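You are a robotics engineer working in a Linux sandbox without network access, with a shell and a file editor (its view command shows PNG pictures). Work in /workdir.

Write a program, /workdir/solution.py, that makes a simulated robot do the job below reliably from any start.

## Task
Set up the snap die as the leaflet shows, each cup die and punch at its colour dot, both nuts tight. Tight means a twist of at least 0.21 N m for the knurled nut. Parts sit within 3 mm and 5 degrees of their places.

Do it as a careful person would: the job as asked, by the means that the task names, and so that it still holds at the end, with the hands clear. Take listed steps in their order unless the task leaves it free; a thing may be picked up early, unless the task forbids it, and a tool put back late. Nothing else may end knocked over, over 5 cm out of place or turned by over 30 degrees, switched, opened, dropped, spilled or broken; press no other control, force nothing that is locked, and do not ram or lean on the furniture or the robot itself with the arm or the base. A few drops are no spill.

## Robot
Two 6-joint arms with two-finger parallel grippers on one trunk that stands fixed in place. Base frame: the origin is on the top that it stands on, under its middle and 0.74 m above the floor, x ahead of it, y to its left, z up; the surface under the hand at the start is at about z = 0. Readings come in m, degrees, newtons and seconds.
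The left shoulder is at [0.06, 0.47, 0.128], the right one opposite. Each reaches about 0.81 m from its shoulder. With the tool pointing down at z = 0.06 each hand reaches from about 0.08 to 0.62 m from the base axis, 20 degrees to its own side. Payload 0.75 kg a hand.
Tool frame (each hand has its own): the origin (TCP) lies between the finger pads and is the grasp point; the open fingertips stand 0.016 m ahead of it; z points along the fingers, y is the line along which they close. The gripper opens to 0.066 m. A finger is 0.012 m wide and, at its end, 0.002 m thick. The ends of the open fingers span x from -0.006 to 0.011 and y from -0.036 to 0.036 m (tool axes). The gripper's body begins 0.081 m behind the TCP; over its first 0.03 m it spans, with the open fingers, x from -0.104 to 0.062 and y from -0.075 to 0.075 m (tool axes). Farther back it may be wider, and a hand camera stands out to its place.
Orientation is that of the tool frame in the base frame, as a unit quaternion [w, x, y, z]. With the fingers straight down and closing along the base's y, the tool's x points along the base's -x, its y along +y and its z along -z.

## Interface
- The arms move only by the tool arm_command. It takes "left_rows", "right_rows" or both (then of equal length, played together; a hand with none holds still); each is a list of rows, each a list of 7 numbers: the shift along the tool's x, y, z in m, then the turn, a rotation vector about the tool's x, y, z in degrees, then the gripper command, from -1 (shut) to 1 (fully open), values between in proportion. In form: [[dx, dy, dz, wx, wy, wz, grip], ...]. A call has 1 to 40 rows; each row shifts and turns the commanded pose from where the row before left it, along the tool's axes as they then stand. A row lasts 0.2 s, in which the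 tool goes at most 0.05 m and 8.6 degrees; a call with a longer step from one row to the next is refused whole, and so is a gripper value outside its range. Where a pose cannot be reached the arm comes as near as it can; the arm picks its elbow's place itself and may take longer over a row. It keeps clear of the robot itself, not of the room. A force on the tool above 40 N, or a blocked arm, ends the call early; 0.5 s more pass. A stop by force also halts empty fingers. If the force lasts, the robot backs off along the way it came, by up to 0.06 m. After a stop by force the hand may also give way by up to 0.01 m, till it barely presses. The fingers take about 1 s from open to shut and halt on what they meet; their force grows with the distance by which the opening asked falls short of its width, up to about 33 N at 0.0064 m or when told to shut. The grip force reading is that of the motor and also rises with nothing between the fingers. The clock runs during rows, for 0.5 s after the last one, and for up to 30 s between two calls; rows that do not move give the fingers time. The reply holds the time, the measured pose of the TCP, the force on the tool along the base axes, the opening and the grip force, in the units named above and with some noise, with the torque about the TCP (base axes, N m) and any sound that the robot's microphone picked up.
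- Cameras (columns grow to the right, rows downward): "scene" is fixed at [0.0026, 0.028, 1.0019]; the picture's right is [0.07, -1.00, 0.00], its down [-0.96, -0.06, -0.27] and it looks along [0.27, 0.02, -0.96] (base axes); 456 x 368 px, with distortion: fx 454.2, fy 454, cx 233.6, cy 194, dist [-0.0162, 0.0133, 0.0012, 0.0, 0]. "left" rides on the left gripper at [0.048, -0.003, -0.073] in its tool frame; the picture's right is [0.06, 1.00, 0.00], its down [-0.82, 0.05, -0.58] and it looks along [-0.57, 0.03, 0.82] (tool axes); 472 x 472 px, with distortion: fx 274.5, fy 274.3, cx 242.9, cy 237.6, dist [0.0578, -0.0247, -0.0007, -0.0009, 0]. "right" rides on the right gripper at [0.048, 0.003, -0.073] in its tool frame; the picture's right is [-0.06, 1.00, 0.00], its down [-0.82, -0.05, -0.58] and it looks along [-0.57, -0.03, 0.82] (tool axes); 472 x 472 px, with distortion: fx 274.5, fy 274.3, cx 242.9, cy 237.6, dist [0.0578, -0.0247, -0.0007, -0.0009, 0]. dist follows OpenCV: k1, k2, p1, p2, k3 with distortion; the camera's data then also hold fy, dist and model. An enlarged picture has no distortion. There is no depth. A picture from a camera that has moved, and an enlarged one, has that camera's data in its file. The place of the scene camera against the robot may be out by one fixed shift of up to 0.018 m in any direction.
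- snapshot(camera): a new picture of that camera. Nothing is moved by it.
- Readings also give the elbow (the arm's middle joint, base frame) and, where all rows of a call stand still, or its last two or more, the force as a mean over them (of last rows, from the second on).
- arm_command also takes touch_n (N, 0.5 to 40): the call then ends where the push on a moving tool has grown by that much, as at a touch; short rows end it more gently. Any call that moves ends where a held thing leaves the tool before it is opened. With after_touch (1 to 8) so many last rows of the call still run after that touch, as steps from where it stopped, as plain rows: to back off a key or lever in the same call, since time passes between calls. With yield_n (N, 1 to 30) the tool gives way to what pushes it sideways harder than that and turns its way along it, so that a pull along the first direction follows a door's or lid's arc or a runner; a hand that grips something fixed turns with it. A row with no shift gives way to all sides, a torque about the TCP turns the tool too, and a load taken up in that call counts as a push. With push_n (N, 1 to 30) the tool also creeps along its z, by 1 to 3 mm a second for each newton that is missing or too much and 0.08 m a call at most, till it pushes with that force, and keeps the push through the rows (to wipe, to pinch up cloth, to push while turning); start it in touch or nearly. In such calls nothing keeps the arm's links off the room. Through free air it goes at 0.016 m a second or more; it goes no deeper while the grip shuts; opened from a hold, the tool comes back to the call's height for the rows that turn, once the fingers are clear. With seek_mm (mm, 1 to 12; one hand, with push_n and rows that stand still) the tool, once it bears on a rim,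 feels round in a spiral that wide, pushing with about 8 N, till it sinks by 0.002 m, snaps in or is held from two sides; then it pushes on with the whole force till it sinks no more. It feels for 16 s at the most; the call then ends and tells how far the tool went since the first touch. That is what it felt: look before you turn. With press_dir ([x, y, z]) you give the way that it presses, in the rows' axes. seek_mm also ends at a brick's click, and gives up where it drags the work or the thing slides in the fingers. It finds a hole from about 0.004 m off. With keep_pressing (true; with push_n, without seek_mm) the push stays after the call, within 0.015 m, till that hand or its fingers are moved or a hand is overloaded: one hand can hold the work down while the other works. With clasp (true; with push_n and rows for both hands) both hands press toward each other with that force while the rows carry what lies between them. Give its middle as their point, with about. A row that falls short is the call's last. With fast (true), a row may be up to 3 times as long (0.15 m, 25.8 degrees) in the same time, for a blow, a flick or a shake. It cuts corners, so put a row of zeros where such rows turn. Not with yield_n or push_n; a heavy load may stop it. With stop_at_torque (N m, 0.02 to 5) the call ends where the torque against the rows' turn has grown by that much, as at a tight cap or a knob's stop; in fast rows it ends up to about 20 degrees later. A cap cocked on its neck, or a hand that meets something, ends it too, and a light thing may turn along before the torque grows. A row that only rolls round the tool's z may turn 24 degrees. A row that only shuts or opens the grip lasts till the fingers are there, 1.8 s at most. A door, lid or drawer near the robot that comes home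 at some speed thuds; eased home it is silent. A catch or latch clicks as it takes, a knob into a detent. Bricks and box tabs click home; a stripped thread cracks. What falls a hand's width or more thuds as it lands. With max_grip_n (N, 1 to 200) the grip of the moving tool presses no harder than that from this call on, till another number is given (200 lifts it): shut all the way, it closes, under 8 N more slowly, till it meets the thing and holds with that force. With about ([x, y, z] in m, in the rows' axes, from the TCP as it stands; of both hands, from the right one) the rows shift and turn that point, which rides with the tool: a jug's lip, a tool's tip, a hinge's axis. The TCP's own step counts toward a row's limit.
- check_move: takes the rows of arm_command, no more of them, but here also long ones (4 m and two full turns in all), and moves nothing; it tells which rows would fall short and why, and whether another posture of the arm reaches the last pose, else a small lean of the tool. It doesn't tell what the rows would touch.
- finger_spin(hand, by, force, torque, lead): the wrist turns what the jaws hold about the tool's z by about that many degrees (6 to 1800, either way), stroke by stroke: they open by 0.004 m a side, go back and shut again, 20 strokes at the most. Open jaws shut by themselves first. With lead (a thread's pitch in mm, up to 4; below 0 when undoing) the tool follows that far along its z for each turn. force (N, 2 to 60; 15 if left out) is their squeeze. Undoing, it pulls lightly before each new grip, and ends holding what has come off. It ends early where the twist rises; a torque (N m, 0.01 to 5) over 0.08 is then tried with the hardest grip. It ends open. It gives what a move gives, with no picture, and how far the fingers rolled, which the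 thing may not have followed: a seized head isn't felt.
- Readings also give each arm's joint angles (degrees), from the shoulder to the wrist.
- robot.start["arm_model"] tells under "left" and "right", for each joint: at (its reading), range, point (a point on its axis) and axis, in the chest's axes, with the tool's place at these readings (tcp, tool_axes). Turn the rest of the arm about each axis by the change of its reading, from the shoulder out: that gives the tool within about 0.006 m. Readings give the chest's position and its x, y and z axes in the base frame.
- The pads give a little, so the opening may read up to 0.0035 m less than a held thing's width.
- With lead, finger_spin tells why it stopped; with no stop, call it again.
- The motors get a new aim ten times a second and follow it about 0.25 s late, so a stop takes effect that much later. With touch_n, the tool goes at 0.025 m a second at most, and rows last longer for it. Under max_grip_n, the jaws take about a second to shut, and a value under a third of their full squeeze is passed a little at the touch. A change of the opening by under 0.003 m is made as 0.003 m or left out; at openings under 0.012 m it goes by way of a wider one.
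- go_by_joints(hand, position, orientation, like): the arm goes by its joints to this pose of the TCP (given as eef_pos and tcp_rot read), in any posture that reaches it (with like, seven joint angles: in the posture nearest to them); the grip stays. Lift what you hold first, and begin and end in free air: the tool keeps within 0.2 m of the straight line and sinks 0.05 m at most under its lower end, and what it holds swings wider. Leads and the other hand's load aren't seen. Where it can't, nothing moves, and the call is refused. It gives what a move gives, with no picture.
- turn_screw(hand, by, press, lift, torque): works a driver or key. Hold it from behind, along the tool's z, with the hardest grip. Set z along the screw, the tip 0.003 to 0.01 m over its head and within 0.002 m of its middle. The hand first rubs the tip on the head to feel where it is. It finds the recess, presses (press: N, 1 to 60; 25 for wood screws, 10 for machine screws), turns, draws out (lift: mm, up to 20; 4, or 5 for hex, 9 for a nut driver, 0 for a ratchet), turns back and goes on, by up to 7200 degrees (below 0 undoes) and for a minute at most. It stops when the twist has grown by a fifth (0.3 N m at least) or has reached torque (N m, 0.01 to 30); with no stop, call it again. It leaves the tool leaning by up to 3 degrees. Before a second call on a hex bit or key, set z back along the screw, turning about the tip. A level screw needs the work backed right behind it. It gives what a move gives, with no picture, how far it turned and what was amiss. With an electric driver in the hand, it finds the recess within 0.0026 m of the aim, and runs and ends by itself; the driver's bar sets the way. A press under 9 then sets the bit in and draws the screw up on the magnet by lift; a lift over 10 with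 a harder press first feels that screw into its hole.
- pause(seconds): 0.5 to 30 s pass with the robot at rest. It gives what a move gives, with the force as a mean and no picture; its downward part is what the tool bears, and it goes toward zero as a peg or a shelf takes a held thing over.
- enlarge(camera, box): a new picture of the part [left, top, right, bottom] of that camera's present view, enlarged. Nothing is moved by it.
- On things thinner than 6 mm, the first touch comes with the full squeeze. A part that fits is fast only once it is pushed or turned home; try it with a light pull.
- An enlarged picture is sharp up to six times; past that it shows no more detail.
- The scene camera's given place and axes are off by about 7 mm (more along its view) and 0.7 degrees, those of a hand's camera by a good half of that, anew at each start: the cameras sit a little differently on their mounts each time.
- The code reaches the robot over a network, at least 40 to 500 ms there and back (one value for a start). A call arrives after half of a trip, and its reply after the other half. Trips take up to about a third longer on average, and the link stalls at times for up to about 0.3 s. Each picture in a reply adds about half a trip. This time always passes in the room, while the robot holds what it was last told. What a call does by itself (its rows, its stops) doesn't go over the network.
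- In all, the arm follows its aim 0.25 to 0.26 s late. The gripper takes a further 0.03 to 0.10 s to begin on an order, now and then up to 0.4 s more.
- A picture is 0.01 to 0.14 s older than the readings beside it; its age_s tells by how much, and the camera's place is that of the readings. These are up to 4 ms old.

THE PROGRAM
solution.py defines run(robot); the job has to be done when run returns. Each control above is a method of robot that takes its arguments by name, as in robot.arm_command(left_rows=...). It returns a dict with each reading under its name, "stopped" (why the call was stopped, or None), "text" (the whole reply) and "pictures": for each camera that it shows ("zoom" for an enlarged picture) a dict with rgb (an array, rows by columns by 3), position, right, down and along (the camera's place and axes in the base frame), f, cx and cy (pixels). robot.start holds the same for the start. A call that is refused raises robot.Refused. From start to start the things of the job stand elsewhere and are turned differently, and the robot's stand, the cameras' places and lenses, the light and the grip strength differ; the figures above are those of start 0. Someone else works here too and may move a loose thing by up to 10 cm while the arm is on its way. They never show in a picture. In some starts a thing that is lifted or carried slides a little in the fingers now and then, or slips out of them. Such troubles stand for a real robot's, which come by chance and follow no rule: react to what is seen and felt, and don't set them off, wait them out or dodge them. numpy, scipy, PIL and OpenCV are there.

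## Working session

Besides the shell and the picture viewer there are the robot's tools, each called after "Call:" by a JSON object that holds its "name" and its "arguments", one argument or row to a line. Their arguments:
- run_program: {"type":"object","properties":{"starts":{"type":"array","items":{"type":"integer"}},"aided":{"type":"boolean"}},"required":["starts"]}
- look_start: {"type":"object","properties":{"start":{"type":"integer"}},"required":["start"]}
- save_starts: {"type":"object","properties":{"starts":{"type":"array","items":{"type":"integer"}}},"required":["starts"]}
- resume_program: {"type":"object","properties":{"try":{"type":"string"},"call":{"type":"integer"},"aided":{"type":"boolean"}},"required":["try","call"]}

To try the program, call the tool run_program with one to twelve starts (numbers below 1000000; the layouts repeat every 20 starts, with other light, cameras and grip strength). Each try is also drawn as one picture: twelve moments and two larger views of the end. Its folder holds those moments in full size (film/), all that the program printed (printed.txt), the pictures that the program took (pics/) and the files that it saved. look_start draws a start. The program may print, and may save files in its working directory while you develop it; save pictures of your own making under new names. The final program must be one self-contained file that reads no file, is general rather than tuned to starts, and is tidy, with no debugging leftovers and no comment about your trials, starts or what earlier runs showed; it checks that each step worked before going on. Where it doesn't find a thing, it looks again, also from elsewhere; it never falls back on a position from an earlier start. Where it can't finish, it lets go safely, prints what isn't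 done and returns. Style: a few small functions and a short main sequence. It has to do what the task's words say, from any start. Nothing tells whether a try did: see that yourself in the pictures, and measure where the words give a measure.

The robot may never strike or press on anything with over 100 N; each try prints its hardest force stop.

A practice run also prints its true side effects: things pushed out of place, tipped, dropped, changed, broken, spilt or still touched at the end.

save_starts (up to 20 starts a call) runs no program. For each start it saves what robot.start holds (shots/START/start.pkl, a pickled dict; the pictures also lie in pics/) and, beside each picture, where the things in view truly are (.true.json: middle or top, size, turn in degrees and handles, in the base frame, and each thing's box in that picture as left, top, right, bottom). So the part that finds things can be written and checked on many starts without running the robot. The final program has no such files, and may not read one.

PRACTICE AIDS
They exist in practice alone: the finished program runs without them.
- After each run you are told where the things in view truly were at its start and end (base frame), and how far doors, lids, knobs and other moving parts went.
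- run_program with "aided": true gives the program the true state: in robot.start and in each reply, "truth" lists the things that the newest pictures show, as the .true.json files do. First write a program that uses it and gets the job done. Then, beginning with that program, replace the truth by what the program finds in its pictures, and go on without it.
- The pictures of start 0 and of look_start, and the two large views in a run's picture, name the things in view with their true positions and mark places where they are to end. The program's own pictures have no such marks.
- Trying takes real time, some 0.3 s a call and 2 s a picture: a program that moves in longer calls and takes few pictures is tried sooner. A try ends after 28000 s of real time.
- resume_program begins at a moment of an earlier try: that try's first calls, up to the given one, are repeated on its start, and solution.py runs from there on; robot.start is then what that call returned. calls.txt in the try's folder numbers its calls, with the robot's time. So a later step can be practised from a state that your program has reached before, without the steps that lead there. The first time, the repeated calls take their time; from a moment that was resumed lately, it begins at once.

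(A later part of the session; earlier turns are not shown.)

```bash
cd /workdir && cat src/b_view.py src/c_model.py
```

```text
# ---------------------------------------------------------------- pictures

def finger_edges(opening):
    """For each finger, the corners of its outline as the hand's camera sees it (tool frame)."""
    corners = np.array([[24, 32.6, -60], [8.1, 2.4, 16], [8.1, 0, 16], [-1.5, 0, 16], [-27.3, 6.6, -60]])
    return [(corners + (0, opening / 2, 0)) * (1, side, 1) for side in (1, -1)]


class View:
    """A hand camera's picture, freed of distortion, with the camera's pose in the world."""

    HUES = {"red": (2, 17, .42), "yellow": (46, 16, .57), "green": (125, 34, .28), "blue": (222, 25, .28)}

    def __init__(self, picture, camera, white=1):
        self.camera, self.white, self.paints = camera, np.float32(white), {}
        self.focus = np.array([picture["f"], picture["fy"]])
        self.centre = np.array([picture["cx"], picture["cy"]])
        self.size = np.array(picture["rgb"].shape[1::-1])
        lens = np.vstack([np.c_[np.diag(self.focus), self.centre], (0, 0, 1)])
        source, _ = cv2.initUndistortRectifyMap(lens, np.array(picture["dist"], float), None, lens,
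                                                tuple(self.size), cv2.CV_32FC2)
        rgb = cv2.remap(np.float32(picture["rgb"]), source, None, cv2.INTER_CUBIC, None, cv2.BORDER_REPLICATE)
        self.rgb = cv2.GaussianBlur(np.clip(rgb, 0, 255), (0, 0), .8)
        self.free_depth = np.float32(((source > 2) & (source < self.size - 3)).all(2)) * 2000

    def tones(self, pixels):
        return np.log(sample(self.rgb, pixels) + 25)

    def paint(self, colour):
        """How much each pixel has that colour, from 0 to 255."""
        if colour not in self.paints:
            hue, saturation, value = cv2.split(cv2.cvtColor(self.rgb / self.white, cv2.COLOR_RGB2HSV))
            if colour == "lid":
                share = ramp(saturation + .06 * ramp(abs(hue - 105), 45, 30), .2, .1)
            elif colour == "dark":
                share = ramp(value / (cv2.morphologyEx(value, cv2.MORPH_CLOSE, np.ones((41, 41))) + 1), .75, .55)
            else:
                middle, spread, least = self.HUES[colour]
                least -= .14 * ramp(hue, 47, 52) if colour == "yellow" else 0
                least -= .14 * ramp(abs((hue + 180) % 360 - 180), 14, 9)
                share = (ramp(abs((hue - middle + 180) % 360 - 180), spread + 3, spread - 3)
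                         * ramp(saturation, least - .06, least + .06) * ramp(value, 10, 25))
            self.paints[colour] = np.uint8(255 * share)
        return self.paints[colour]

    def paint_at(self, colour, pixels):
        return sample(self.paint(colour), pixels) / np.float32(255)

    def depths(self, points):
        return (points - self.camera[:3, 3]) @ self.camera[:3, 2]

    def pixels(self, points):
        seen = apply(inv(self.camera), points)
        return self.centre + self.focus * seen[..., :2] / np.maximum(seen[..., 2:], 1e-3)

    def rays(self, pixels):
        flat = (np.asarray(pixels, float) - self.centre) / self.focus
        return np.concatenate([flat, np.ones(flat.shape[:-1] + (1,))], -1) @ self.camera[:3, :3].T

    def point_at(self, pixel, height):
        """Where the ray through the pixel passes this height."""
        ray, eye = self.rays(pixel), self.camera[:3, 3]
        return eye + ray * (height - eye[2]) / min(ray[2], -1e-3)

    def cast(self, solids, pose, pixels, margin=0):
        """The depth at which each solid shows at each of the pixels."""
        eye, rays = apply(inv(pose), self.camera[:3, 3]), self.rays(pixels.reshape(-1, 2)) @ pose[:3, :3]
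        return np.array([solid.entry(eye, rays, margin) for solid in solids]).reshape(-1, *pixels.shape[:2])

    def mask_fingers(self, tool, opening):
        fingers = np.zeros(self.free_depth.shape, np.uint8)
        for corners, x in zip(finger_edges(opening), (2000, -2000)):
            outline = np.vstack([self.pixels(apply(tool, corners)), (x, 2000)])
            cv2.fillPoly(fingers, [np.int32(outline.round())], 1)
        self.free_depth[cv2.dilate(fingers, np.ones((7, 7), np.uint8)) > 0] = 0

    def cover(self, solids, pose, margin=1, nearer=0):
        """Notes that these solids hide what lies behind them."""
        for solid in solids:
            corners = self.pixels(apply(pose, solid.corners()))
            low, high = (np.int32(np.clip(end, 0, self.size)) for end in (corners.min(0) - 9, corners.max(0) + 9))
            if (high > low).all() and not solid.flat:
                window = self.free_depth[low[1]:high[1], low[0]:high[0]]
                np.minimum(window, self.cast([solid], pose, pixel_grid(low, high, 1), margin)[0] - nearer, out=window)

    def shows(self, points):
        """Which points are in the picture and behind neither a finger nor a known thing."""
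        depths = self.depths(points)
        return (depths > 10) & (depths - 4 < sample(self.free_depth, self.pixels(points)[None], cv2.INTER_NEAREST)[0])

    def nearest_edges(self, pixels, normals, reach):
        """The offset along each normal to the strongest edge nearby, and that edge's strength."""
        steps = np.arange(-reach - 1, reach + 1.1, .5)
        lines = pixels[:, None] + steps[:, None] * normals[:, None]
        along = (normals[:, ::-1] * (1, -1))[:, None]
        profile = sum(self.tones(lines + k * along) for k in (-1, 0, 1)) / 3
        slope = norm(profile[:, 2:] - profile[:, :-2], axis=2)
        before, here, after, steps = slope[:, :-2], slope[:, 1:-1], slope[:, 2:], steps[2:-2]
        peaks = np.where((here >= before) & (here >= after), here, 0)
        best = np.arange(len(pixels)), (peaks * np.exp(-(steps / reach) ** 2)).argmax(1)
        bend = np.minimum(before[best] - 2 * here[best] + after[best], -1e-9)
        return steps[best[1]] + np.clip(.25 * (before[best] - after[best]) / bend, -.5, .5), peaks[best]


def sample(image, pixels, method=cv2.INTER_LINEAR):
    return cv2.remap(image, np.float32(np.clip(pixels, -99, 9999)), None, method)


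def pixel_grid(low, high, step):
    return np.dstack(np.meshgrid(np.arange(low[0], high[0], step), np.arange(low[1], high[1], step)))


def visible_edges(view, solids, pose):
    eye = apply(inv(pose), view.camera[:3, 3])
    outlines = [solid.outline(eye) for solid in solids
                if not solid.flat or abs(eye[2] - solid.middle[2]) > .25 * norm(eye - solid.middle)]
    points, directions = map(np.vstack, zip(*outlines))
    clear = view.shows(apply(pose, points))
    for solid in solids:
        if not solid.flat:
            clear &= solid.entry(eye, points - eye, -.2) > 1
        elif solid.paint == "lid":
            clear &= solid.entry(eye, points - eye) > .995
    return points[clear], directions[clear]


def edge_equations(view, points, directions, pose, reach):
    """For each edge point: how its pixel moves as pose does, how far off it is, how strong the edge is."""
    places = apply(pose, points)
    pixels = view.pixels(places)
    tangents = view.pixels(places + .01 * directions @ pose[:3, :3].T) - pixels
    normals = tangents[:, ::-1] * (1, -1) / (norm(tangents, axis=1, keepdims=True) + 1e-12)
    slope = np.c_[normals * view.focus, -(normals * (pixels - view.centre)).sum(1)] / view.depths(places)[:, None]
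    slope = slope @ view.camera[:3, :3].T @ pose[:3, :3]
    return np.c_[slope, np.radians(np.cross(points, slope))], *view.nearest_edges(pixels, normals, reach)


Fit = namedtuple("Fit", "pose information share merit")


def fit_edges(views, solids, pose, doubt, reaches=(7, 5, 3, 2, 2), frame=None, edges=visible_edges):
    """Moves pose onto the edges in the views. It is good to about doubt along and about the frame's axes."""
    first, into = pose, np.eye(4) if frame is None else inv(frame) @ pose
    scaled = np.kron(np.eye(2), into[:3, :3])
    scaled[:3, 3:] = np.radians(np.cross(into[:3, 3], into[:3, :3].T).T)
    scaled /= np.array(doubt)[:, None]
    prior = scaled.T @ scaled
    for reach in reaches:
        found = [(view, *edges(view, solids, pose)) for view in views]
        found = [edge_equations(*entry, pose, reach) for entry in found if len(entry[1])]
        if not found:
            return Fit(first, np.zeros((6, 6)), 0, 0)
        slopes, offsets, strengths = map(np.concatenate, zip(*found))
        trust, strayed, step = np.clip(strengths / .06 - .25, 0, 1), amounts_of(inv(first) @ pose), np.zeros(6)
        for width in np.array([1, .5, .3, .25, .25]) * reach:
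            weights = trust / (1 + ((offsets - slopes @ step) / width) ** 2) / max(1, width) ** 2
            information = slopes.T @ (slopes * weights[:, None])
            step = np.linalg.solve(information + prior, slopes.T @ (weights * offsets) - prior @ strayed)
        pose = pose @ motion(step)
    met = trust * np.exp(-(offsets - slopes @ step) ** 2)
    return Fit(pose, information, met.mean(), (met - .3).sum())


def spot_maps(tones):
    """How much each millimetre of a top view looks like a dark hole and like a colour dot."""
    soft = cv2.GaussianBlur(tones, (0, 0), 1)
    middle = cv2.GaussianBlur(tones, (0, 0), 1.8)
    steps = np.array([middle - np.roll(soft, (round(9 * np.cos(a)), round(9 * np.sin(a))), (0, 1))
                      for a in np.arange(8) * np.pi / 4])
    spots = [np.clip((steps @ np.float32(mix)).min(0), 0, .5)
             for mix in ((-.33, -.33, -.33), (1, -1, 0), (-1, 1, 0), (0, 1, -1))]
    return [cv2.dilate(cv2.GaussianBlur(spot, (0, 0), 1.5), np.ones((3, 3)))
            for spot in (spots[0], np.max(spots[1:], 0))]


def search_bolster(view):
    """Looks over a wide patch for the three holes and dots, then fits the bolster's edges."""
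    grid = np.stack(np.meshgrid(np.arange(-130, 131), np.arange(-200, 201), [BOLSTER_TOP], indexing="ij"), -1)
    pixels = view.pixels(grid[:, :, 0])
    hole, dot = spot_maps(view.tones(pixels))
    marks = np.array([(x, y, BOLSTER_TOP) for x in (DIE_X, DOT_X) for y in DIE_YS], float)
    trials = []
    for yaw, deep, wide in product(range(-12, 13, 3), (.9, 1, 1.1), (.88, .94, 1, 1.06, 1.12)):
        cells = np.int32(apply(turn(z=yaw), marks * (deep, wide, 1))[:, :2].round())
        score = sum(np.roll(spots, -cell, (0, 1)) for spots, cell in zip([hole] * 3 + [dot] * 3, cells))
        trials.append((score.max(), (cells + np.unravel_index(score.argmax(), score.shape)) % score.shape))
    cells = max(trials, key=lambda trial: trial[0])[1]
    rough, seen = shift(*(grid[(*cells[1], 0)] - marks[1])), pixels[tuple(cells.T)]
    step = least_squares(lambda x: np.r_[(view.pixels(apply(rough @ motion(x), marks)) - seen).ravel(),
                                         x / np.repeat((20, 3.5), 3)], np.zeros(6), loss="soft_l1").x
    tilts = [shift(z=BOLSTER_TOP) @ turn(x, y) @ shift(z=-BOLSTER_TOP)
             for x, y in ((0, 0), (3, 0), (-3, 0), (0, 3), (0, -3))]
    return max((fit_edges([view], BOLSTER, rough @ motion(step) @ tilt, np.repeat((30, 8), 3), (8, 5, 3, 2, 2, 2))
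                for tilt in tilts), key=lambda fit: fit.merit)


def fit_fingers(pictures, mount, opening):
    """The camera's true pose in the tool frame, from the dark fingers that stay put in all its pictures."""
    view = View(dict(pictures[0], rgb=np.max([picture["rgb"] for picture in pictures], 0)), mount)
    points, directions, inward = [], [], []
    for corners in finger_edges(opening):
        for a, b, part, count in ((1, 0, .36, 16), (2, 3, 1, 8), (3, 4, .47, 16)):
            line = corners[b] - corners[a]
            points.append(corners[a] + np.outer((np.arange(count) + .5) / count * part, line))
            directions.append(np.tile(line / norm(line), (count, 1)))
            across = (view.pixels(corners[a] + .2 * line) - view.pixels(corners[a]))[::-1] * (1, -1)
            across *= np.sign(across @ (view.pixels(corners.mean(0)) - view.pixels(corners[a]))) / norm(across)
            inward.append(np.tile(across, (count, 1)))
    points, directions, inward = map(np.vstack, (points, directions, inward))
    offsets = np.array(list(product(np.arange(-14, 14.1), repeat=3)))
    light = np.log(view.rgb + 25).mean(2)
    contrast = np.concatenate([
        np.clip(sample(light, pixels - 3 * inward) - sample(light, pixels + 3 * inward), -.3, .5).mean(1)
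        for pixels in (view.pixels(points + some[:, None]) for some in np.array_split(offsets, 29))])
    fit = fit_edges([view], None, shift(*offsets[contrast.argmax()]), np.repeat((5, .1), 3), (4, 3, 2, 2),
                    edges=lambda *_: (points, directions))
    return inv(fit.pose) @ mount if fit.share > .5 else mount


# ---------------------------------------------------------------- the arm's geometry

UPPER_ARM, UPPER_ARM_BEND, FOREARM, HAND = 305.94, 11.31, 300, 200
JOINT_LOW, JOINT_HIGH = np.array([(-150, -60, 36, -110, 15, -162), (150, 66, 165, 110, 121, 162)])


def joints_for(shoulder, reading):
    """The six joint angles for a tool pose in the base frame, elbow up; stretched out if it is too far."""
    x, y, z = wrist = reading[:3, 3] - HAND * reading[:3, 2] - shoulder
    cosine = np.clip((wrist @ wrist - UPPER_ARM ** 2 - FOREARM ** 2) / (2 * UPPER_ARM * FOREARM), -1, 1)
    elbow, waist = np.arccos(cosine), np.arctan2(y, x)
    upper = np.arctan2(np.hypot(x, y), z) - np.arctan2(FOREARM * np.sin(elbow), UPPER_ARM + FOREARM * cosine)
    hand = (turn(y=-np.degrees(upper + elbow)) @ turn(z=-np.degrees(waist)) @ reading)[:3, :3]
    angles = waist, upper, elbow, np.arctan2(hand[1, 2], hand[0, 2]), np.arccos(hand[2, 2]), \
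        np.arctan2(hand[2, 1], -hand[2, 0])
    return np.degrees(angles) + (0, -UPPER_ARM_BEND, UPPER_ARM_BEND, 0, 0, 0)


def links_for(shoulder, angles):
    """The frame of each joint and, last, that of the tool."""
    frames, frame = [], shift(*shoulder)
    links = (0, 0, 0), (60, 0, 300), (0, 0, 200), (0, 0, 100), (0, 0, 100), (0, 0, 100)
    for angle, axis, link in zip(angles, "zyyzyz", links):
        frames.append(frame)
        frame = frame @ turn(**{axis: angle}) @ shift(*link)
    return np.array(frames + [frame])


class Calibration:
    """Turns the arm's readings into true world poses. It learns from views of the bolster how far the
    joints are offset, how they sag, how the hand sits on the wrist and where the robot stands."""

    DOUBT = np.r_[1.5, 1.5, 1.5, 3, 1.5, 1.5,  .3, .3, 1.5, 1.5,  .5, .5, .5, .4, .4, .4,  15, 100, 3, .3, .3, 1]
    BOLSTER_AHEAD = 315

    def __init__(self, shoulder):
        self.shoulder, self.errors, self.sightings = shoulder, np.zeros(len(self.DOUBT)), []

    def true_pose(self, reading, errors=None, chain=None):
        errors = self.errors if errors is None else errors
        places, axes, torques = chain or self.chain(reading)
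        pose = shift(-self.BOLSTER_AHEAD) @ motion(errors[16:])
        for place, axis, angle in zip(places, axes, errors[:6] + torques * np.r_[0, errors[6:10], 0]):
            rotation = cv2.Rodrigues(axis * np.radians(angle))[0]
            pose = pose @ pose_of(rotation, place - rotation @ place)
        return pose @ reading @ motion(errors[10:16])

    def chain(self, reading):
        """Each joint's place, axis and the torque of the arm's weight on it."""
        frames = links_for(self.shoulder, joints_for(self.shoulder, reading))
        places, axes = frames[:6, :3, 3], frames[range(6), :3, (2, 1, 1, 2, 1, 2)]
        middles = (places + np.vstack([places[1:], places[5:]])) / 2
        weights = np.array([0, .8, .6, .4, .3, .7])[:, None] * .0098
        moments = np.array([(weights * (middles - places[j]))[j:].sum(0) for j in range(6)])
        return places, axes, moments[:, 0] * axes[:, 1] - moments[:, 1] * axes[:, 0]

    def rough_reading(self, pose):
        return shift(self.BOLSTER_AHEAD - self.errors[16], -self.errors[17]) @ pose

    def reading_for(self, pose):
        reading = self.rough_reading(pose)
        for _ in range(3):
            reading = reading @ inv(self.true_pose(reading)) @ pose
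        return reading

    def learn(self, reading, pose, information):
        """Takes in one more sighting: at this reading the tool was seen to stand at pose."""
        spread = inv(information + np.eye(6) * 1e-4) + np.diag(np.repeat((.5, .15), 3) ** 2)
        self.sightings.append((reading, self.chain(reading), inv(pose), np.linalg.cholesky(inv(spread)).T))

        def misfit(scaled):
            return np.concatenate([scaled] + [
                weight @ amounts_of(self.true_pose(read, scaled * self.DOUBT, chain) @ back)
                for read, chain, back, weight in self.sightings])

        self.errors = self.DOUBT * least_squares(misfit, self.errors / self.DOUBT, loss="soft_l1", f_scale=2,
                                                 max_nfev=8).x
```

```bash
cd /workdir && cat dev.py lg.sh pc.py th.py && ls runs | tail -30 && df -h . | tail -1
```

```text
# ---- development helpers
import pickle, time, traceback
np.set_printoptions(precision=1, suppress=True, linewidth=200)
DEV = dict(calls=[], t=0, truth=None, shots=0, log=[])
def note(*a, quiet=False):
    f = lambda x: '%.2f' % x if isinstance(x, (float, np.floating)) else '[' + ' '.join('%.1f' % v for v in x) + ']' if isinstance(x, np.ndarray) else str(x)
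    line = '%d/%.0f ' % (len(DEV['calls']), DEV['t']) + ' '.join(map(f, a))
    if DEV.get('replay'): print(line)
    else: open('log.txt', 'a').write(line + '\n')
def other_text(r):
    return ' / '.join(l for l in r['text'].split('\n') if not l.startswith(('left_', 'right_', 'time_s', 'chest', 'left joints', 'right joints', 'stops so far')))
class Watch:
    def __init__(s, robot): s.robot = robot; s.start = robot.start; s.Refused = robot.Refused; DEV['start'] = robot.start; s.keep(robot.start)
    def keep(s, r):
        DEV['t'] = r.get('time_s', DEV['t'])
        T = r.get('truth'); T = (T['things'] if isinstance(T, dict) else T) or []
        if T:
            DEV['truth'] = T
            if 'B' in DEV: watch_die(T)
            for t in T:
                if t['name'] == 'die bolster' and 'B' not in DEV: DEV['B'] = np.array(t['centre']) * [1000, 1000, 0]
    def __getattr__(s, name):
        def call(**k):
            r = getattr(s.robot, name)(**k); s.keep(r)
            c = dict(r); c['pictures'] = {n: dict(p, rgb=store(p['rgb'], n)) for n, p in r.get('pictures', {}).items()}
            c['text'] = other_text(r); DEV['calls'].append((name, k, c))
            if name == 'arm_command' and (other_text(r) or r['stopped']) and 'touch_n' not in k and 'stop_at_torque' not in k: note('  >>', r['stopped'], other_text(r)[:300])
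            if len(DEV['calls']) % 100 == 0: finish()
            return r
        return call
def watch(robot): return Watch(robot)
def finish():
    if not DEV.get('replay'): pickle.dump((DEV['start'], DEV['calls']), open('calls.pkl', 'wb')); pickle.dump(DEV.get('cases', []), open('cases.pkl', 'wb'))
NM = {'cup die': 'cup die', 'punch': 'snap punch', 'nut': 'knurled nut', 'spring': 'die spring', 'edge guide': 'edge guide', 'punch plate': 'punch plate'}
HT = {'cup die': 25, 'punch': 50, 'spring': 45, 'nut': 14, 'edge guide': 14, 'punch plate': 16}
def truth_error(bench, part, pose):
    c = apply(pose, (0, 0, HT[part.kind] / 2)); T = [t for t in DEV['truth'] or [] if t['name'] == NM[part.kind]]
    if not T or 'B' not in DEV: return 'at(%.0f %.0f %.0f) t%.0f' % (*c, slant(pose))
    t = min(T, key=lambda t: norm(np.array(t['centre']) * 1000 - DEV['B'] - c))
    return 'E(%.1f %.1f %.1f) t%.0f:%d' % (*(c - np.array(t['centre']) * 1000 + DEV['B']), slant(pose), t['tilt'])
def truth_held(bench, arm): return truth_error(bench, arm.held, arm.pose() @ arm.grasp)
def shot(view, part, pose, tag):
    solids = getattr(part, 'solids', part); n = len(DEV['calls'])
    if not len(visible_edges(view, solids, pose)[0]): im = cv2.resize(np.uint8(view.rgb[::-1, ::-1, ::-1]), (400, 400))
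    else: im = overlay(view, [(solids, pose)], 3, pad=25, size=400)
    cv2.putText(im, f'{n} {tag}', (3, 16), 0, .6, (0, 0, 255), 2)
    cv2.imwrite(DEV.get('replay', '') + f's{n:04d}_{tag}.jpg', im)
def overlay(view,items,scale=3,box=None,pad=12,size=None):
    im=cv2.resize(np.uint8(view.rgb[...,::-1]),None,fx=scale,fy=scale,interpolation=cv2.INTER_CUBIC); U=[]
    for k,(solids,pose) in enumerate(items):
        P,_=visible_edges(view,solids,pose)
        if not len(P): continue
        u=view.pixels(apply(pose,P)); U.append(u)
        for p in u: cv2.circle(im,tuple(np.int32(((p+.5)*scale-.5)*16)),14,[(255,0,255),(255,255,0),(0,0,255)][k%3],-1,cv2.LINE_AA,4)
    if box is None and U:
        U=np.vstack(U); c=(U.min(0)+U.max(0))/2; r=(U.max(0)-U.min(0)).max()/2+pad; box=[*(c-r),*(c+r)]
    if box is not None:
        x0,y0,x1,y1=np.int32(np.array(box)*scale); b=400*scale
        im=cv2.copyMakeBorder(im,b,b,b,b,cv2.BORDER_CONSTANT)[y0+b:y1+b,x0+b:x1+b]
    im=im[::-1,::-1].copy()
    return cv2.resize(im,(size,size),interpolation=cv2.INTER_AREA) if size else im
def watch_die(T):
    b = DEV.get('bench')
    for t in T:
        c = np.array(t['centre']) * 1000 - DEV['B']
        if t['name'] == 'cup die' and b and sum(p.kind == 'cup die' for p in b.fitted) == 3 and (abs(c[2] - 33) > 1.6 or t['tilt'] > 4):
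            now = np.r_[c, t['tilt']]
            if abs(now - DEV.get('cup', 0)).max() > 5: DEV['cup'] = now; note('!! cup', now)
        if t['name'] == 'die bolster':
            now = np.r_[c[:2], (t['yaw'] + 180) % 180 - 90]
            if abs(now - DEV.get('bolster', np.zeros(3))).max() > 1.5: DEV['bolster'] = now; note('!! bolster', now)
def nut_truth(arm):
    N = [t for t in DEV['truth'] or [] if t['name'] == 'knurled nut']
    if not N: return ''
    t = min(N, key=lambda t: norm(np.array(t['centre']) * 1000 - DEV['B'] - arm.pose()[:3, 3]))
    DEV['yaw'] = t['yaw']
    return 'nut y%d z%.0f' % (t['yaw'], t['centre'][2] * 1000)
def keep_case(arm, view):
    if DEV.get('replay') or not DEV['truth']: return
    T = [t for t in DEV['truth'] if t['name'] == NM[arm.held.kind]]
    DEV.setdefault('cases', []).append(dict(call=len(DEV['calls']), kind=arm.held.kind, colour=arm.held.colour, tool=arm.pose(), first=arm.first_grasp, opening=arm.opening, side=arm.side, camera=view.camera, white=view.white, truth=T, B=DEV['B']))
def store(rgb, cam):
    if DEV.get('replay'): return None
    import os; os.makedirs('own', exist_ok=True)
    f = os.path.abspath('own/%04d_%s.png' % (len(DEV['calls']) + 1, cam)); cv2.imwrite(f, rgb, [cv2.IMWRITE_PNG_COMPRESSION, 1]); return 'own/' + os.path.basename(f)
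#!/bin/bash
# lg.sh run_start [from to] [regex]
awk -F/ -v a=${2:-0} -v b=${3:-9999} '$1>=a && $1<=b' runs/$1/log.txt | grep -v -E ' learn |  reach|>> None stops so far: [0-9]*, the hardest at [0-9]* N$' | grep -E "${4:-.}" | sed 's/stopped in row \([0-9]*\) ([a-z]* hand)/row\1/g; s/; the commanded pose is now the measured one//g; s/the left tool went since the first touch//; s/the right tool went since the first touch//; s/-0\.0\b/0/g; s/\b0\.0\b/0/g' | cut -c1-${W:-140}
# pc.py run from to : print calls
import pickle,sys,numpy as np,rp
G=rp.source(); globals().update(G)
st,C=pickle.load(open('runs/'+sys.argv[1]+'/calls.pkl','rb'))
np.set_printoptions(precision=2,suppress=True,linewidth=220)
for i in range(int(sys.argv[2]),int(sys.argv[3])+1):
    n,k,r=C[i-1]
    if n!='arm_command': print(i,n); continue
    s='left' if 'left_rows' in k else 'right'; R=np.array(k[s+'_rows'])
    print(i,s,len(R),{a:b for a,b in k.items() if 'rows' not in a},'pos',np.array(r[s+'_eef_pos'])*1000,'J',np.array(r[s+'_joint angles']),'F',np.array(r[s+'_wrist_force']),'T',np.array(r[s+'_ft_torque']),r[s+'_grip_width'],other_text(r)[:330])
    if len(sys.argv)>4: print(R*([1000]*3+[1]*4))
# th.py run name [from to]: truth history (changes only), relative to the bolster's start
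import sys,pickle,numpy as np
start,calls=pickle.load(open(f'runs/{sys.argv[1]}/calls.pkl','rb'))
def T(r):
    t=r.get('truth'); return (t['things'] if isinstance(t,dict) else t) or []
B=[np.array(t['centre'])*[1000,1000,0] for t in T(start) if t['name']=='die bolster'][0]
seen=[]; a,b=(int(sys.argv[3]),int(sys.argv[4])) if len(sys.argv)>3 else (0,9999)
for i,(n,k,r) in enumerate(calls):
    if not r['pictures']: continue
    out=[]
    for t in T(r):
        if sys.argv[2] in t['name']:
            c=np.array(t['centre'])*1000-B; key=np.r_[c,t['tilt']/2,t['yaw']/1.2 if 'bolster' in t['name'] else 0]
            if not any(abs(key-s).max()<1.5 for s in seen[-8:]):
                seen.append(key); out.append('(%.0f %.0f %.0f t%d y%d)'%(*c,t['tilt'],t['yaw']))
    if out and a<=i+1<=b: print(i+1,*out,end=' | ')
print()
015_start7
015_start8
016_start3
016_start7
016_start8
017_start0
017_start11
017_start2
017_start3
017_start5
017_start6
018_start0
019_start0
020_start0
021_start11
021_start2
021_start3
021_start6
023_start40
023_start42
023_start43
023_start45
023_start46
023_start48
023_start49
023_start51
023_start54
023_start55
023_start56
023_start58
/dev/vda        252G  4.2G   78G   6% /
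```

```bash
cd /workdir && for s in 48 56 58 42; do echo "== $s"; grep -a ' check ' runs/023_start$s/log.txt | cut -c1-150 | tail -24; done
```

```text
== 48
612/1420 check green cup die [76.0 100.0] [79.0 100.0] E(-0.7 0.0 -1.1) t0:0
612/1420 check red cup die [81.8 98.6] [81.2 100.0] E(-0.3 0.0 -1.1) t0:0
612/1420 check yellow cup die [75.2 100.0] [79.8 100.0] E(-0.5 0.0 -1.1) t0:0
612/1420 check edge guide [0.0 0.0] [0.0 0.0] E(-1.5 -0.2 -0.6) t0:0
612/1420 check spring [63.7 56.2] [0.0 0.0] E(-1.0 0.0 -0.1) t0:0
612/1420 check spring [48.4 23.4] [67.0 63.4] E(-0.9 0.0 -0.1) t0:0
612/1420 check punch plate [23.2 13.8] [19.1 14.5] E(-0.5 0.0 -0.6) t0:0
612/1420 check yellow punch [80.2 100.0] [56.7 100.0] E(-0.5 0.0 -1.6) t0:0
612/1420 check green punch [80.9 100.0] [44.0 100.0] E(-0.7 0.0 -1.6) t0:0
612/1420 check red punch [81.8 100.0] [83.7 100.0] E(-0.3 1.0 -1.6) t0:0
612/1420 check nut [67.1 34.1] [54.0 100.0] E(-0.9 0.0 -0.6) t0:0
612/1420 check nut [24.8 100.0] [0.0 0.0] E(-1.0 0.0 -0.6) t0:0
654/1496 check green cup die [74.2 100.0] [78.1 100.0] E(-0.4 -0.1 -1.3) t0:0
654/1496 check red cup die [81.0 98.0] [81.1 100.0] E(-0.0 -0.1 -1.3) t0:0
654/1496 check yellow cup die [74.7 100.0] [76.3 100.0] E(-0.2 -0.1 -1.3) t0:0
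654/1496 check edge guide [0.0 0.0] [0.0 0.0] E(-1.2 -0.3 -0.8) t0:0
654/1496 check spring [61.3 57.1] [0.0 0.0] E(-0.7 -0.1 -0.3) t0:0
654/1496 check spring [45.9 22.7] [69.8 63.6] E(-0.7 -0.1 -0.3) t0:0
654/1496 check punch plate [16.8 10.0] [19.0 13.9] E(-0.2 -0.1 -0.8) t0:0
654/1496 check yellow punch [80.8 100.0] [51.3 100.0] E(-0.2 -0.1 -1.8) t0:0
654/1496 check green punch [83.7 100.0] [40.3 100.0] E(-0.4 -0.1 -1.8) t0:0
654/1496 check red punch [83.2 100.0] [84.2 100.0] E(-0.0 0.9 -1.8) t0:0
654/1496 check nut [59.2 27.8] [44.4 100.0] E(-0.7 -0.1 -0.8) t0:0
654/1496 check nut [25.0 100.0] [0.0 0.0] E(-0.7 -0.1 -0.8) t0:0
== 56
725/1946 check nut [0.0 0.0] [28.1 100.0] E(0.7 -0.0 -0.4) t0:0
725/1946 check nut [69.7 100.0] [9.2 3.5] E(-0.3 -0.0 -0.4) t0:0
759/2017 check red cup die [80.2 100.0] [81.7 100.0] E(-1.4 0.8 -0.6) t0:0
759/2017 check yellow cup die [77.2 100.0] [77.1 100.0] E(-0.6 0.8 -0.6) t0:0
759/2017 check edge guide [0.0 0.0] [0.0 0.0] E(-1.6 0.6 -0.1) t0:0
759/2017 check spring [69.8 58.4] [0.0 0.0] E(-1.2 0.8 0.4) t0:0
759/2017 check spring [42.1 18.4] [74.5 62.9] E(-1.1 -0.2 0.4) t0:0
759/2017 check punch plate [16.0 12.9] [22.6 14.3] E(-0.6 -0.2 -0.1) t0:0
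759/2017 check yellow punch [81.9 100.0] [80.3 100.0] E(-0.6 -0.2 -1.1) t0:0
759/2017 check green punch [82.3 100.0] [61.2 100.0] E(-0.8 -0.2 -1.1) t0:0
759/2017 check red punch [81.0 100.0] [82.5 100.0] E(-0.4 -0.2 -1.1) t0:0
759/2017 check nut [59.2 26.4] [66.9 100.0] E(-1.1 -0.2 -0.1) t0:0
759/2017 check nut [27.7 100.0] [0.0 0.5] E(-1.2 -0.2 -0.1) t0:0
803/2108 check red cup die [83.5 100.0] [79.2 100.0] E(-1.0 0.6 -0.5) t0:0
803/2108 check yellow cup die [76.0 100.0] [75.5 100.0] E(-0.3 0.6 -0.5) t0:0
803/2108 check edge guide [0.0 0.0] [0.0 0.0] E(-1.3 0.3 -0.0) t0:0
803/2108 check spring [65.8 58.9] [0.0 0.0] E(-0.6 0.6 0.5) t0:0
803/2108 check spring [40.4 18.9] [69.5 63.0] E(-1.0 -0.4 0.5) t0:0
803/2108 check punch plate [20.6 20.5] [21.3 12.9] E(-0.3 -0.4 -0.0) t0:0
803/2108 check yellow punch [81.5 100.0] [80.7 100.0] E(-0.3 -0.4 -1.0) t0:0
803/2108 check green punch [81.5 100.0] [62.2 100.0] E(-0.5 -0.4 -1.0) t0:0
803/2108 check red punch [81.1 100.0] [83.4 100.0] E(0.0 -0.4 -1.0) t0:0
803/2108 check nut [58.7 26.4] [65.6 100.0] E(-1.0 -0.4 -0.0) t0:0
803/2108 check nut [27.5 100.0] [0.7 1.4] E(-0.6 -0.4 -0.0) t0:0
== 58
553/1316 check green cup die [75.2 100.0] [81.7 100.0] E(-0.4 -0.0 -0.5) t0:0
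553/1316 check red cup die [83.7 100.0] [83.1 99.5] E(-0.2 -0.0 -0.5) t0:0
553/1316 check yellow cup die [74.2 100.0] [77.9 100.0] E(-0.3 -0.0 -0.5) t0:0
553/1316 check edge guide [0.0 0.0] [0.0 0.0] at(28 -0 38) t0
553/1316 check spring [0.0 0.3] [68.0 58.3] E(-0.0 1.0 0.5) t0:0
553/1316 check spring [76.2 59.3] [48.9 21.4] E(0.5 -0.0 0.5) t0:0
553/1316 check punch plate [20.3 9.8] [21.4 12.8] E(-0.3 -0.0 -0.0) t0:0
553/1316 check yellow punch [44.4 100.0] [79.1 100.0] E(-0.3 1.0 -1.0) t0:0
553/1316 check green punch [38.8 100.0] [83.1 100.0] E(-0.4 1.0 -1.0) t0:0
553/1316 check red punch [81.7 100.0] [82.8 100.0] E(-0.2 1.0 -1.0) t0:0
553/1316 check nut [0.0 0.9] [22.1 100.0] E(-0.0 -0.0 -0.0) t0:0
553/1316 check nut [24.0 100.0] [58.0 26.7] E(-0.5 -0.0 -0.0) t0:0
625/1457 check green cup die [76.8 100.0] [81.5 100.0] E(-0.2 0.1 -0.6) t0:0
625/1457 check red cup die [82.7 100.0] [81.2 99.2] E(0.1 0.1 -0.6) t0:0
625/1457 check yellow cup die [75.8 100.0] [78.0 100.0] E(-0.0 0.1 -0.6) t0:0
625/1457 check edge guide [0.0 0.0] [0.0 0.0] at(28 -0 38) t0
625/1457 check spring [1.1 1.6] [68.1 61.8] E(0.3 1.1 0.4) t0:0
625/1457 check spring [73.4 58.5] [44.5 18.4] E(0.7 0.1 0.4) t0:0
625/1457 check punch plate [18.0 10.6] [17.5 10.5] E(-0.0 0.1 -0.1) t0:0
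625/1457 check yellow punch [43.3 100.0] [78.2 100.0] E(-0.0 1.1 -1.1) t0:0
625/1457 check green punch [37.7 100.0] [83.0 100.0] E(-0.2 1.1 -1.1) t0:0
625/1457 check red punch [83.4 100.0] [83.0 100.0] E(0.1 1.1 -1.1) t0:0
625/1457 check nut [0.8 1.6] [22.4 100.0] E(0.3 0.1 -0.1) t0:0
625/1457 check nut [24.4 100.0] [55.7 25.5] E(-0.3 0.1 -0.1) t0:0
== 42
514/1133 check green cup die [74.4 100.0] [80.6 100.0] E(-0.1 -0.3 -0.7) t0:0
514/1133 check red cup die [78.0 100.0] [78.6 95.5] E(-0.3 -0.3 -0.7) t0:0
514/1133 check yellow cup die [73.5 100.0] [74.6 100.0] E(-0.2 -0.3 -0.7) t0:0
514/1133 check edge guide [0.0 0.0] [0.0 0.0] E(-1.2 -0.2 -0.2) t0:0
514/1133 check spring [5.6 2.4] [64.1 56.8] E(-1.5 -0.3 0.3) t0:0
514/1133 check spring [66.1 63.7] [0.0 0.0] E(0.0 -0.3 0.3) t0:0
514/1133 check punch plate [20.1 12.5] [16.5 10.1] E(-0.2 -0.3 -0.2) t0:0
514/1133 check yellow punch [79.4 100.0] [82.6 100.0] E(-0.2 -1.3 -1.2) t0:0
514/1133 check green punch [65.5 100.0] [85.2 100.0] E(-0.1 -1.3 -1.2) t0:0
514/1133 check red punch [81.7 100.0] [82.1 100.0] E(-0.3 -1.3 -1.2) t0:0
514/1133 check nut [6.1 4.0] [27.7 100.0] E(-0.5 -0.3 -0.2) t0:0
514/1133 check nut [76.3 100.0] [0.0 0.0] E(0.0 -0.3 -0.2) t0:0
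557/1212 check green cup die [78.0 100.0] [69.8 100.0] E(-0.2 0.2 -0.8) t0:0
557/1212 check red cup die [78.2 100.0] [80.4 100.0] E(-0.2 0.2 -0.8) t0:0
557/1212 check yellow cup die [73.4 100.0] [76.1 100.0] E(-0.2 0.2 -0.8) t0:0
557/1212 check edge guide [0.0 0.0] [0.0 0.0] E(-1.2 0.2 -0.3) t0:0
557/1212 check spring [67.6 60.0] [35.9 25.1] E(-1.2 0.2 0.2) t0:0
557/1212 check spring [30.6 14.2] [66.1 61.2] E(-0.2 0.2 0.2) t0:0
557/1212 check punch plate [13.0 12.0] [17.8 12.7] E(-0.2 0.2 -0.3) t0:0
557/1212 check yellow punch [82.2 100.0] [76.3 100.0] E(-0.2 -0.8 -1.3) t0:0
557/1212 check green punch [84.6 100.0] [63.9 100.0] E(-0.2 -0.8 -1.3) t0:0
557/1212 check red punch [82.0 100.0] [80.8 100.0] E(-0.2 -0.8 -1.3) t0:0
557/1212 check nut [44.4 16.0] [81.4 100.0] E(-0.2 0.2 -0.3) t0:0
557/1212 check nut [29.0 100.0] [68.4 37.7] E(-0.2 0.2 -0.3) t0:0
```

```bash
cd /workdir && cat rp.py && ls runs/023_start58/own | tail -12 && python - <<'E'
import cv2,numpy as np,glob
ims=[]
for r,n in (('58',551),('58',553),('48',610),('48',612)):
    f=sorted(glob.glob(f'runs/023_start{r}/own/{n:04d}_*'))
    if f: ims.append(cv2.imread(f[0])[::-1,::-1,::-1])
    else: print('none',r,n)
cv2.imwrite('v/a.png',np.vstack([np.hstack(ims[:2]),np.hstack(ims[2:4])]))
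E
```

```text
# import rp; rp.load(run, ncalls) -> replays and exposes everything in rp.G
import sys,glob,pickle,os,cv2
def source(extra=''):
    G={}
    s=''.join(open(f).read() for f in sorted(glob.glob('/workdir/src/*.py')))+open('/workdir/dev.py').read()+extra
    open('/workdir/v/replay_src.py','w').write(s); exec(compile(s,'/workdir/v/replay_src.py','exec'),G); return G
class End(BaseException): pass
RUN=['']
def image(x): return cv2.imread(RUN[0]+'/'+x) if isinstance(x,str) else cv2.imdecode(x,1)
def decode(r): return dict(r,pictures={c:dict(p,rgb=image(p['rgb'])) for c,p in r['pictures'].items()})
def load(run,N,quiet=True):
    RUN[0]=run; G=source(); st,calls=pickle.load(open(run+'/calls.pkl','rb'))
    os.system('rm -rf /workdir/v/r; mkdir -p /workdir/v/r'); G['DEV']['replay']='/workdir/v/r/'
    if quiet: G['note']=lambda *a,**k:None
    class R:
        Refused=type('Refused',(Exception,),{}); start=st; i=0
        def __getattr__(s,name):
            def call(**k):
                if s.i>=min(N,len(calls)): raise End()
                n,_,r=calls[s.i]
                if n!=name: print('diverged at',s.i,n,name); raise End()
                s.i+=1; return decode(r)
            return call
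    try: G['run'](R())
    except End: pass
    G['calls']=calls; G['bench']=G['DEV']['bench']; return G
0519_right.png
0548_right.png
0550_right.png
0553_left.png
0555_left.png
0557_left.png
0588_left.png
0591_right.png
0593_right.png
0620_right.png
0622_right.png
0625_left.png
none 58 551
none 48 610Traceback (most recent call last):
  File "<stdin>", line 7, in <module>
    return _nx.concatenate(arrs, 1, dtype=dtype, casting=casting)
           ~~~~~~~~~~~~~~~^^^^^^^^^^^^^^^^^^^^^^^^^^^^^^^^^^^^^^^
ValueError: need at least one array to concatenate
```

```bash
cd /workdir && python - <<'E'
import cv2,numpy as np,glob
ims=[]
for r,n in (('58',550),('58',553),('48',612),('56',759)):
    f=sorted(glob.glob(f'runs/023_start{r}/own/{n:04d}_*'))
    ims.append(cv2.imread(f[0])[::-1,::-1,::-1])
cv2.imwrite('v/a.png',np.vstack([np.hstack(ims[:2]),np.hstack(ims[2:4])]))
E
```

```text
(no output)
```

View /workdir/v/a.png

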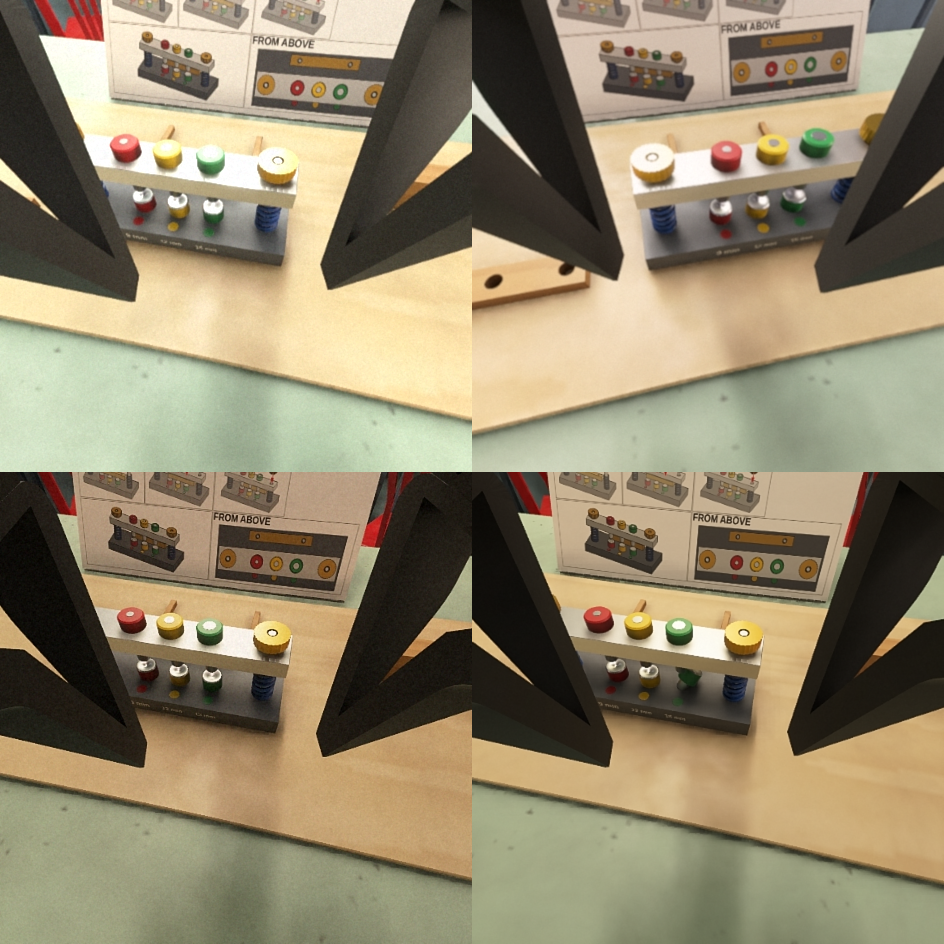

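```bash
cd /workdir && python th.py 023_start56 'cup die' | cut -c1-2500; W=150 ./lg.sh 023_start56 0 330 '==|lower|seated|TROUBLE|!!|move'
```

```text
3 (-60 180 22 t0 y-99) (-126 152 22 t0 y-71) (-87 310 22 t0 y-84) | 53 (-8 34 62 t0 y-149) | 56 (-8 34 50 t0 y-148) | 61 (-8 34 33 t0 y-155) | 72 (-9 0 61 t0 y-91) | 75 (-8 1 51 t0 y-91) | 80 (-8 0 33 t0 y-91) | 331 (-11 -31 64 t2 y6) | 336 (-10 -31 49 t1 y6) | 340 (-9 -33 52 t1 y6) | 345 (-8 -34 33 t0 y5) | 626 (-8 32 33 t0 y-139) (-9 -2 33 t0 y-106) (-5 -39 39 t40 y73) | 
42/124 == red cup die [-60.0 180.0 27.7]
45/165 move left True 0.14 [-56.5 180.9 38.6] [-0.1 0 -1.0] [-7.1 32.9 54.4] [-0.1 0 -1.0]
57/192 lower False [-6.8 34.8 24.7] [-0.5 -1.8 1.1]
61/199 seated 0.68 0.80 [0 0 1.0 0 -0.5 0] E(0.6 0.7 -0.4) t0:0
61/199 == yellow cup die [-125.8 151.7 26.5]
64/207 move left True 0.35 [-123.6 151.5 38.4] [-0.1 0 -1.0] [-6.7 -0.5 54.6] [-0.1 0 -1.0]
76/234 lower False [-7.3 0.2 24.5] [1.0 -2.6 1.8]
80/240 seated 0.56 0.72 [0 -0.1 -0.3 -0.2 0.1 0] E(0.2 0.4 -0.6) t0:0
154/470 TROUBLE it was not found
226/694 TROUBLE it was not found
298/917 TROUBLE it was not found
321/988 == green cup die [-87.6 309.6 21.8]
323/995 move left True 0.68 [-88.4 310.5 39.2] [-0.3 0 -1.0] [-8.0 -33.4 55.1] [-0.3 0 -1.0]
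```

```bash
cd /workdir && W=170 ./lg.sh 023_start56 321 350 '.' ; echo; W=150 ./lg.sh 023_start56 480 640 '==|lower|seated|TROUBLE|!!|move|>>'
```

```text
321/988 find green cup die 0.36 E(-0.7 -0.5 -4.7) t2:0
321/988 == green cup die [-87.6 309.6 21.8]
323/995 inspect 0.84 0.78 E(-1.6 0.5 -0.4) t0:0
323/995 move left True 0.68 [-88.4 310.5 39.2] [-0.3 0 -1.0] [-8.0 -33.4 55.1] [-0.3 0 -1.0]
325/1000 track 0.79 E(-1.6 0.7 -0.4) t0:0
327/1005 grasp [-0.5 -0.1 -1.3 0 0 -0.3]
329/1008 lifted 18.30 [7.5 0 30.6]
331/1015 inhand 0.78 22.58 [-0.3 0.1 0.6 0 1.1 0]
331/1015 die 0.57 67.38 [0 0.3 0.2 0 0 -0.1]
331/1015 lineup [2.5 -1.7 -12.7 -1.4 -1.1 0.1] E(0.7 -1.3 -2.6) t2:2
336/1027 inhand 0.72 20.09 [-0.1 0 0.4 0.1 1.1 0]
336/1027 die 0.59 64.08 [-0.3 0.2 0.4 0 0 0]
336/1027 lineup [1.4 -1.4 2.2 -0.4 -0.2 -0.1] E(0.4 -1.5 -2.3) t0:1
340/1036 inhand 0.80 23.88 [-0.1 0 0.3 0 1.1 0]
340/1036 die 0.58 65.36 [0.4 0.5 0.3 0 0 -0.1]
340/1036 lineup [0.1 0.6 -0.9 0.1 -0.1 -0.2] E(1.3 -1.0 -2.3) t0:1
341/1038 lower False [-6.7 -35.3 24.1] [0.9 -0.8 2.5]
345/1044 die 0.65 140.34 [0.3 0.5 0.2 0 0 -0.2]
345/1044 seated 0.67 0.85 [0 0 0.2 -0.5 -0.3 0] E(0.1 0.6 -0.3) t0:0
345/1044 == edge guide [-138.7 56.4 8.0]
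348/1060 inspect 0.87 0.81 E(0.2 -2.2 1.5) t13:20
348/1060 move right True 0.37 [-138.8 58.3 27.8] [0 -0.2 -1.0] [28.3 1.8 56.7] [-0.1 0 -1.0]

486/1399 == green punch [1.8 -280.5 18.2]
488/1420 move right True 6.17 [-3.1 -279.0 34.2] [-0.8 -0.2 -0.6] [-16.4 -35.0 111.5] [0.5 0 -0.9]
500/1468 lower False [-9.5 -34.4 59.3] [0.4 1.4 1.6]
504/1474 seated 0.66 0.80 [-0.1 0.2 1.2 -0.5 0 0] E(-1.2 -0.6 -0.3) t0:0
504/1474 == red punch [18.6 -374.3 54.8]
506/1484 move right True 0.57 [18.7 -376.9 63.9] [-0.1 0 -1.0] [-8.9 34.7 113.6] [-0.1 0 -1.0]
519/1523 lower False [-9.4 33.7 60.1] [1.6 2.0 3.0]
523/1528 seated 0.71 0.82 [-0.1 0 0.2 0.3 -0.4 0] E(0 0.7 -1.0) t0:0
523/1528 == nut [-100.3 -169.5 16.5]
525/1535 move right True 0.53 [-101.3 -172.2 30.1] [-0.3 0 -1.0] [-9.0 84.5 118.2] [-0.3 0 -1.0]
536/1561 lower True [-9.2 85.2 99.5] [-2.7 -6.0 -0.5]
598/1703 !! cup [-5.0 -39.0 39.0 40.0]
626/1742 seated 0.76 0.82 [0.2 0.3 0.4 -0.2 0 0] E(0 -0.2 -0.4) t0:0
626/1742 == nut [-96.3 -221.7 19.1]
629/1752 move right True 0.04 [-94.3 -225.4 28.7] [0 0 -1.0] [-6.3 -84.7 116.1] [0 0 -1.0]
```

```bash
cd /workdir && W=190 ./lg.sh 023_start56 536 628 '.' | head -50; python th.py 023_start56 'bolster' | cut -c1-600;  python th.py 023_start56 'snap punch' 480 700 | cut -c1-800
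```

```text
536/1561 lower True [-9.2 85.2 99.5] [-2.7 -6.0 -0.5]
541/1575 die 0.59 142.30 [-0.3 0.2 0.6 0.1 -0.1 -0.1]
550/1595   grip [-0.1 -0.7 -1.7] 27.40 26.60 0.02 nut y78 z107
551/1599 stroke 299.88 True [-0.6 -0.7 -1.6] 26.80 0.02 nut y145 z106
556/1609   grip [-0.2 0.1 -1.3] 27.70 27.50 -0.03 nut y146 z106
557/1613 stroke 299.63 True [-1.5 0.3 -0.9] 26.90 0.02 nut y-145 z105
562/1623   grip [-0.2 -0.8 2.4] 27.80 27.00 0.01 nut y-145 z105
563/1627 stroke 299.34 True [0 -0.8 2.8] 27.80 0.06 nut y-83 z104
567/1634   grip [0 -1.6 0.5] 27.80 27.10 -0.01 nut y-83 z104
568/1638 stroke 300.04 True [0.8 -1.2 1.1] 27.70 0.05 nut y-23 z103
572/1645   grip [-0.2 -1.9 1.0] 26.70 27.30 -0.02 nut y-22 z103
573/1649 stroke 300.40 True [1.2 -1.6 1.3] 26.80 0.03 nut y38 z102
578/1659   grip [0.2 -1.0 -1.8] 27.70 27.30 0.04 nut y40 z102
579/1662 stroke 299.61 True [-0.2 -0.6 -1.6] 26.90 0.03 nut y107 z101
584/1672   grip [-0.4 -0.8 -0.4] 27.90 26.70 -0.05 nut y109 z101
585/1676 stroke 299.68 True [0 -0.9 -0.1] 27.80 0.03 nut y171 z99
589/1683   grip [0.1 -1.1 -1.3] 27.90 27.00 0.03 nut y171 z99
590/1686 stroke 165.68 False [0.3 -1.2 -1.1] 26.80 -0.05 nut y27 z99
598/1702   grip [0.4 -1.6 -1.8] 26.80 26.90 -0.02 nut y27 z99
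598/1703 !! cup [-5.0 -39.0 39.0 40.0]
605/1710 twist [0 12.0 14.0 20.0 25.0 25.0 31.0 37.0] [0.1 -0.1 -1.9] nut y10 z99
613/1726   grip [0.4 0.7 -4.2] 27.90 26.70 0.02 nut y9 z99
622/1736 twist [0 28.0 23.0 20.0 17.0 10.0 10.0 -2.0 23.0 36.0] [-1.1 1.0 -4.6] nut y9 z99
626/1742 die 0.70 78.04 [-0.4 -1.2 -0.4 0 0 -0.3]
626/1742 seated 0.76 0.82 [0.2 0.3 0.4 -0.2 0 0] E(0 -0.2 -0.4) t0:0
626/1742 == nut [-96.3 -221.7 19.1]
3 (0 0 57 t0 y-90) | 
482 (19 -280 18 t82 y103) | 497 (-8 -34 132 t2 y-38) | 499 (-9 -34 120 t2 y-38) | 504 (17 -374 34 t0 y94) (-8 -34 79 t0 y-40) | 515 (-7 32 133 t2 y-92) | 518 (-9 33 123 t0 y-93) | 523 (-9 33 79 t0 y-91) (-9 -1 79 t0 y-41) | 
```

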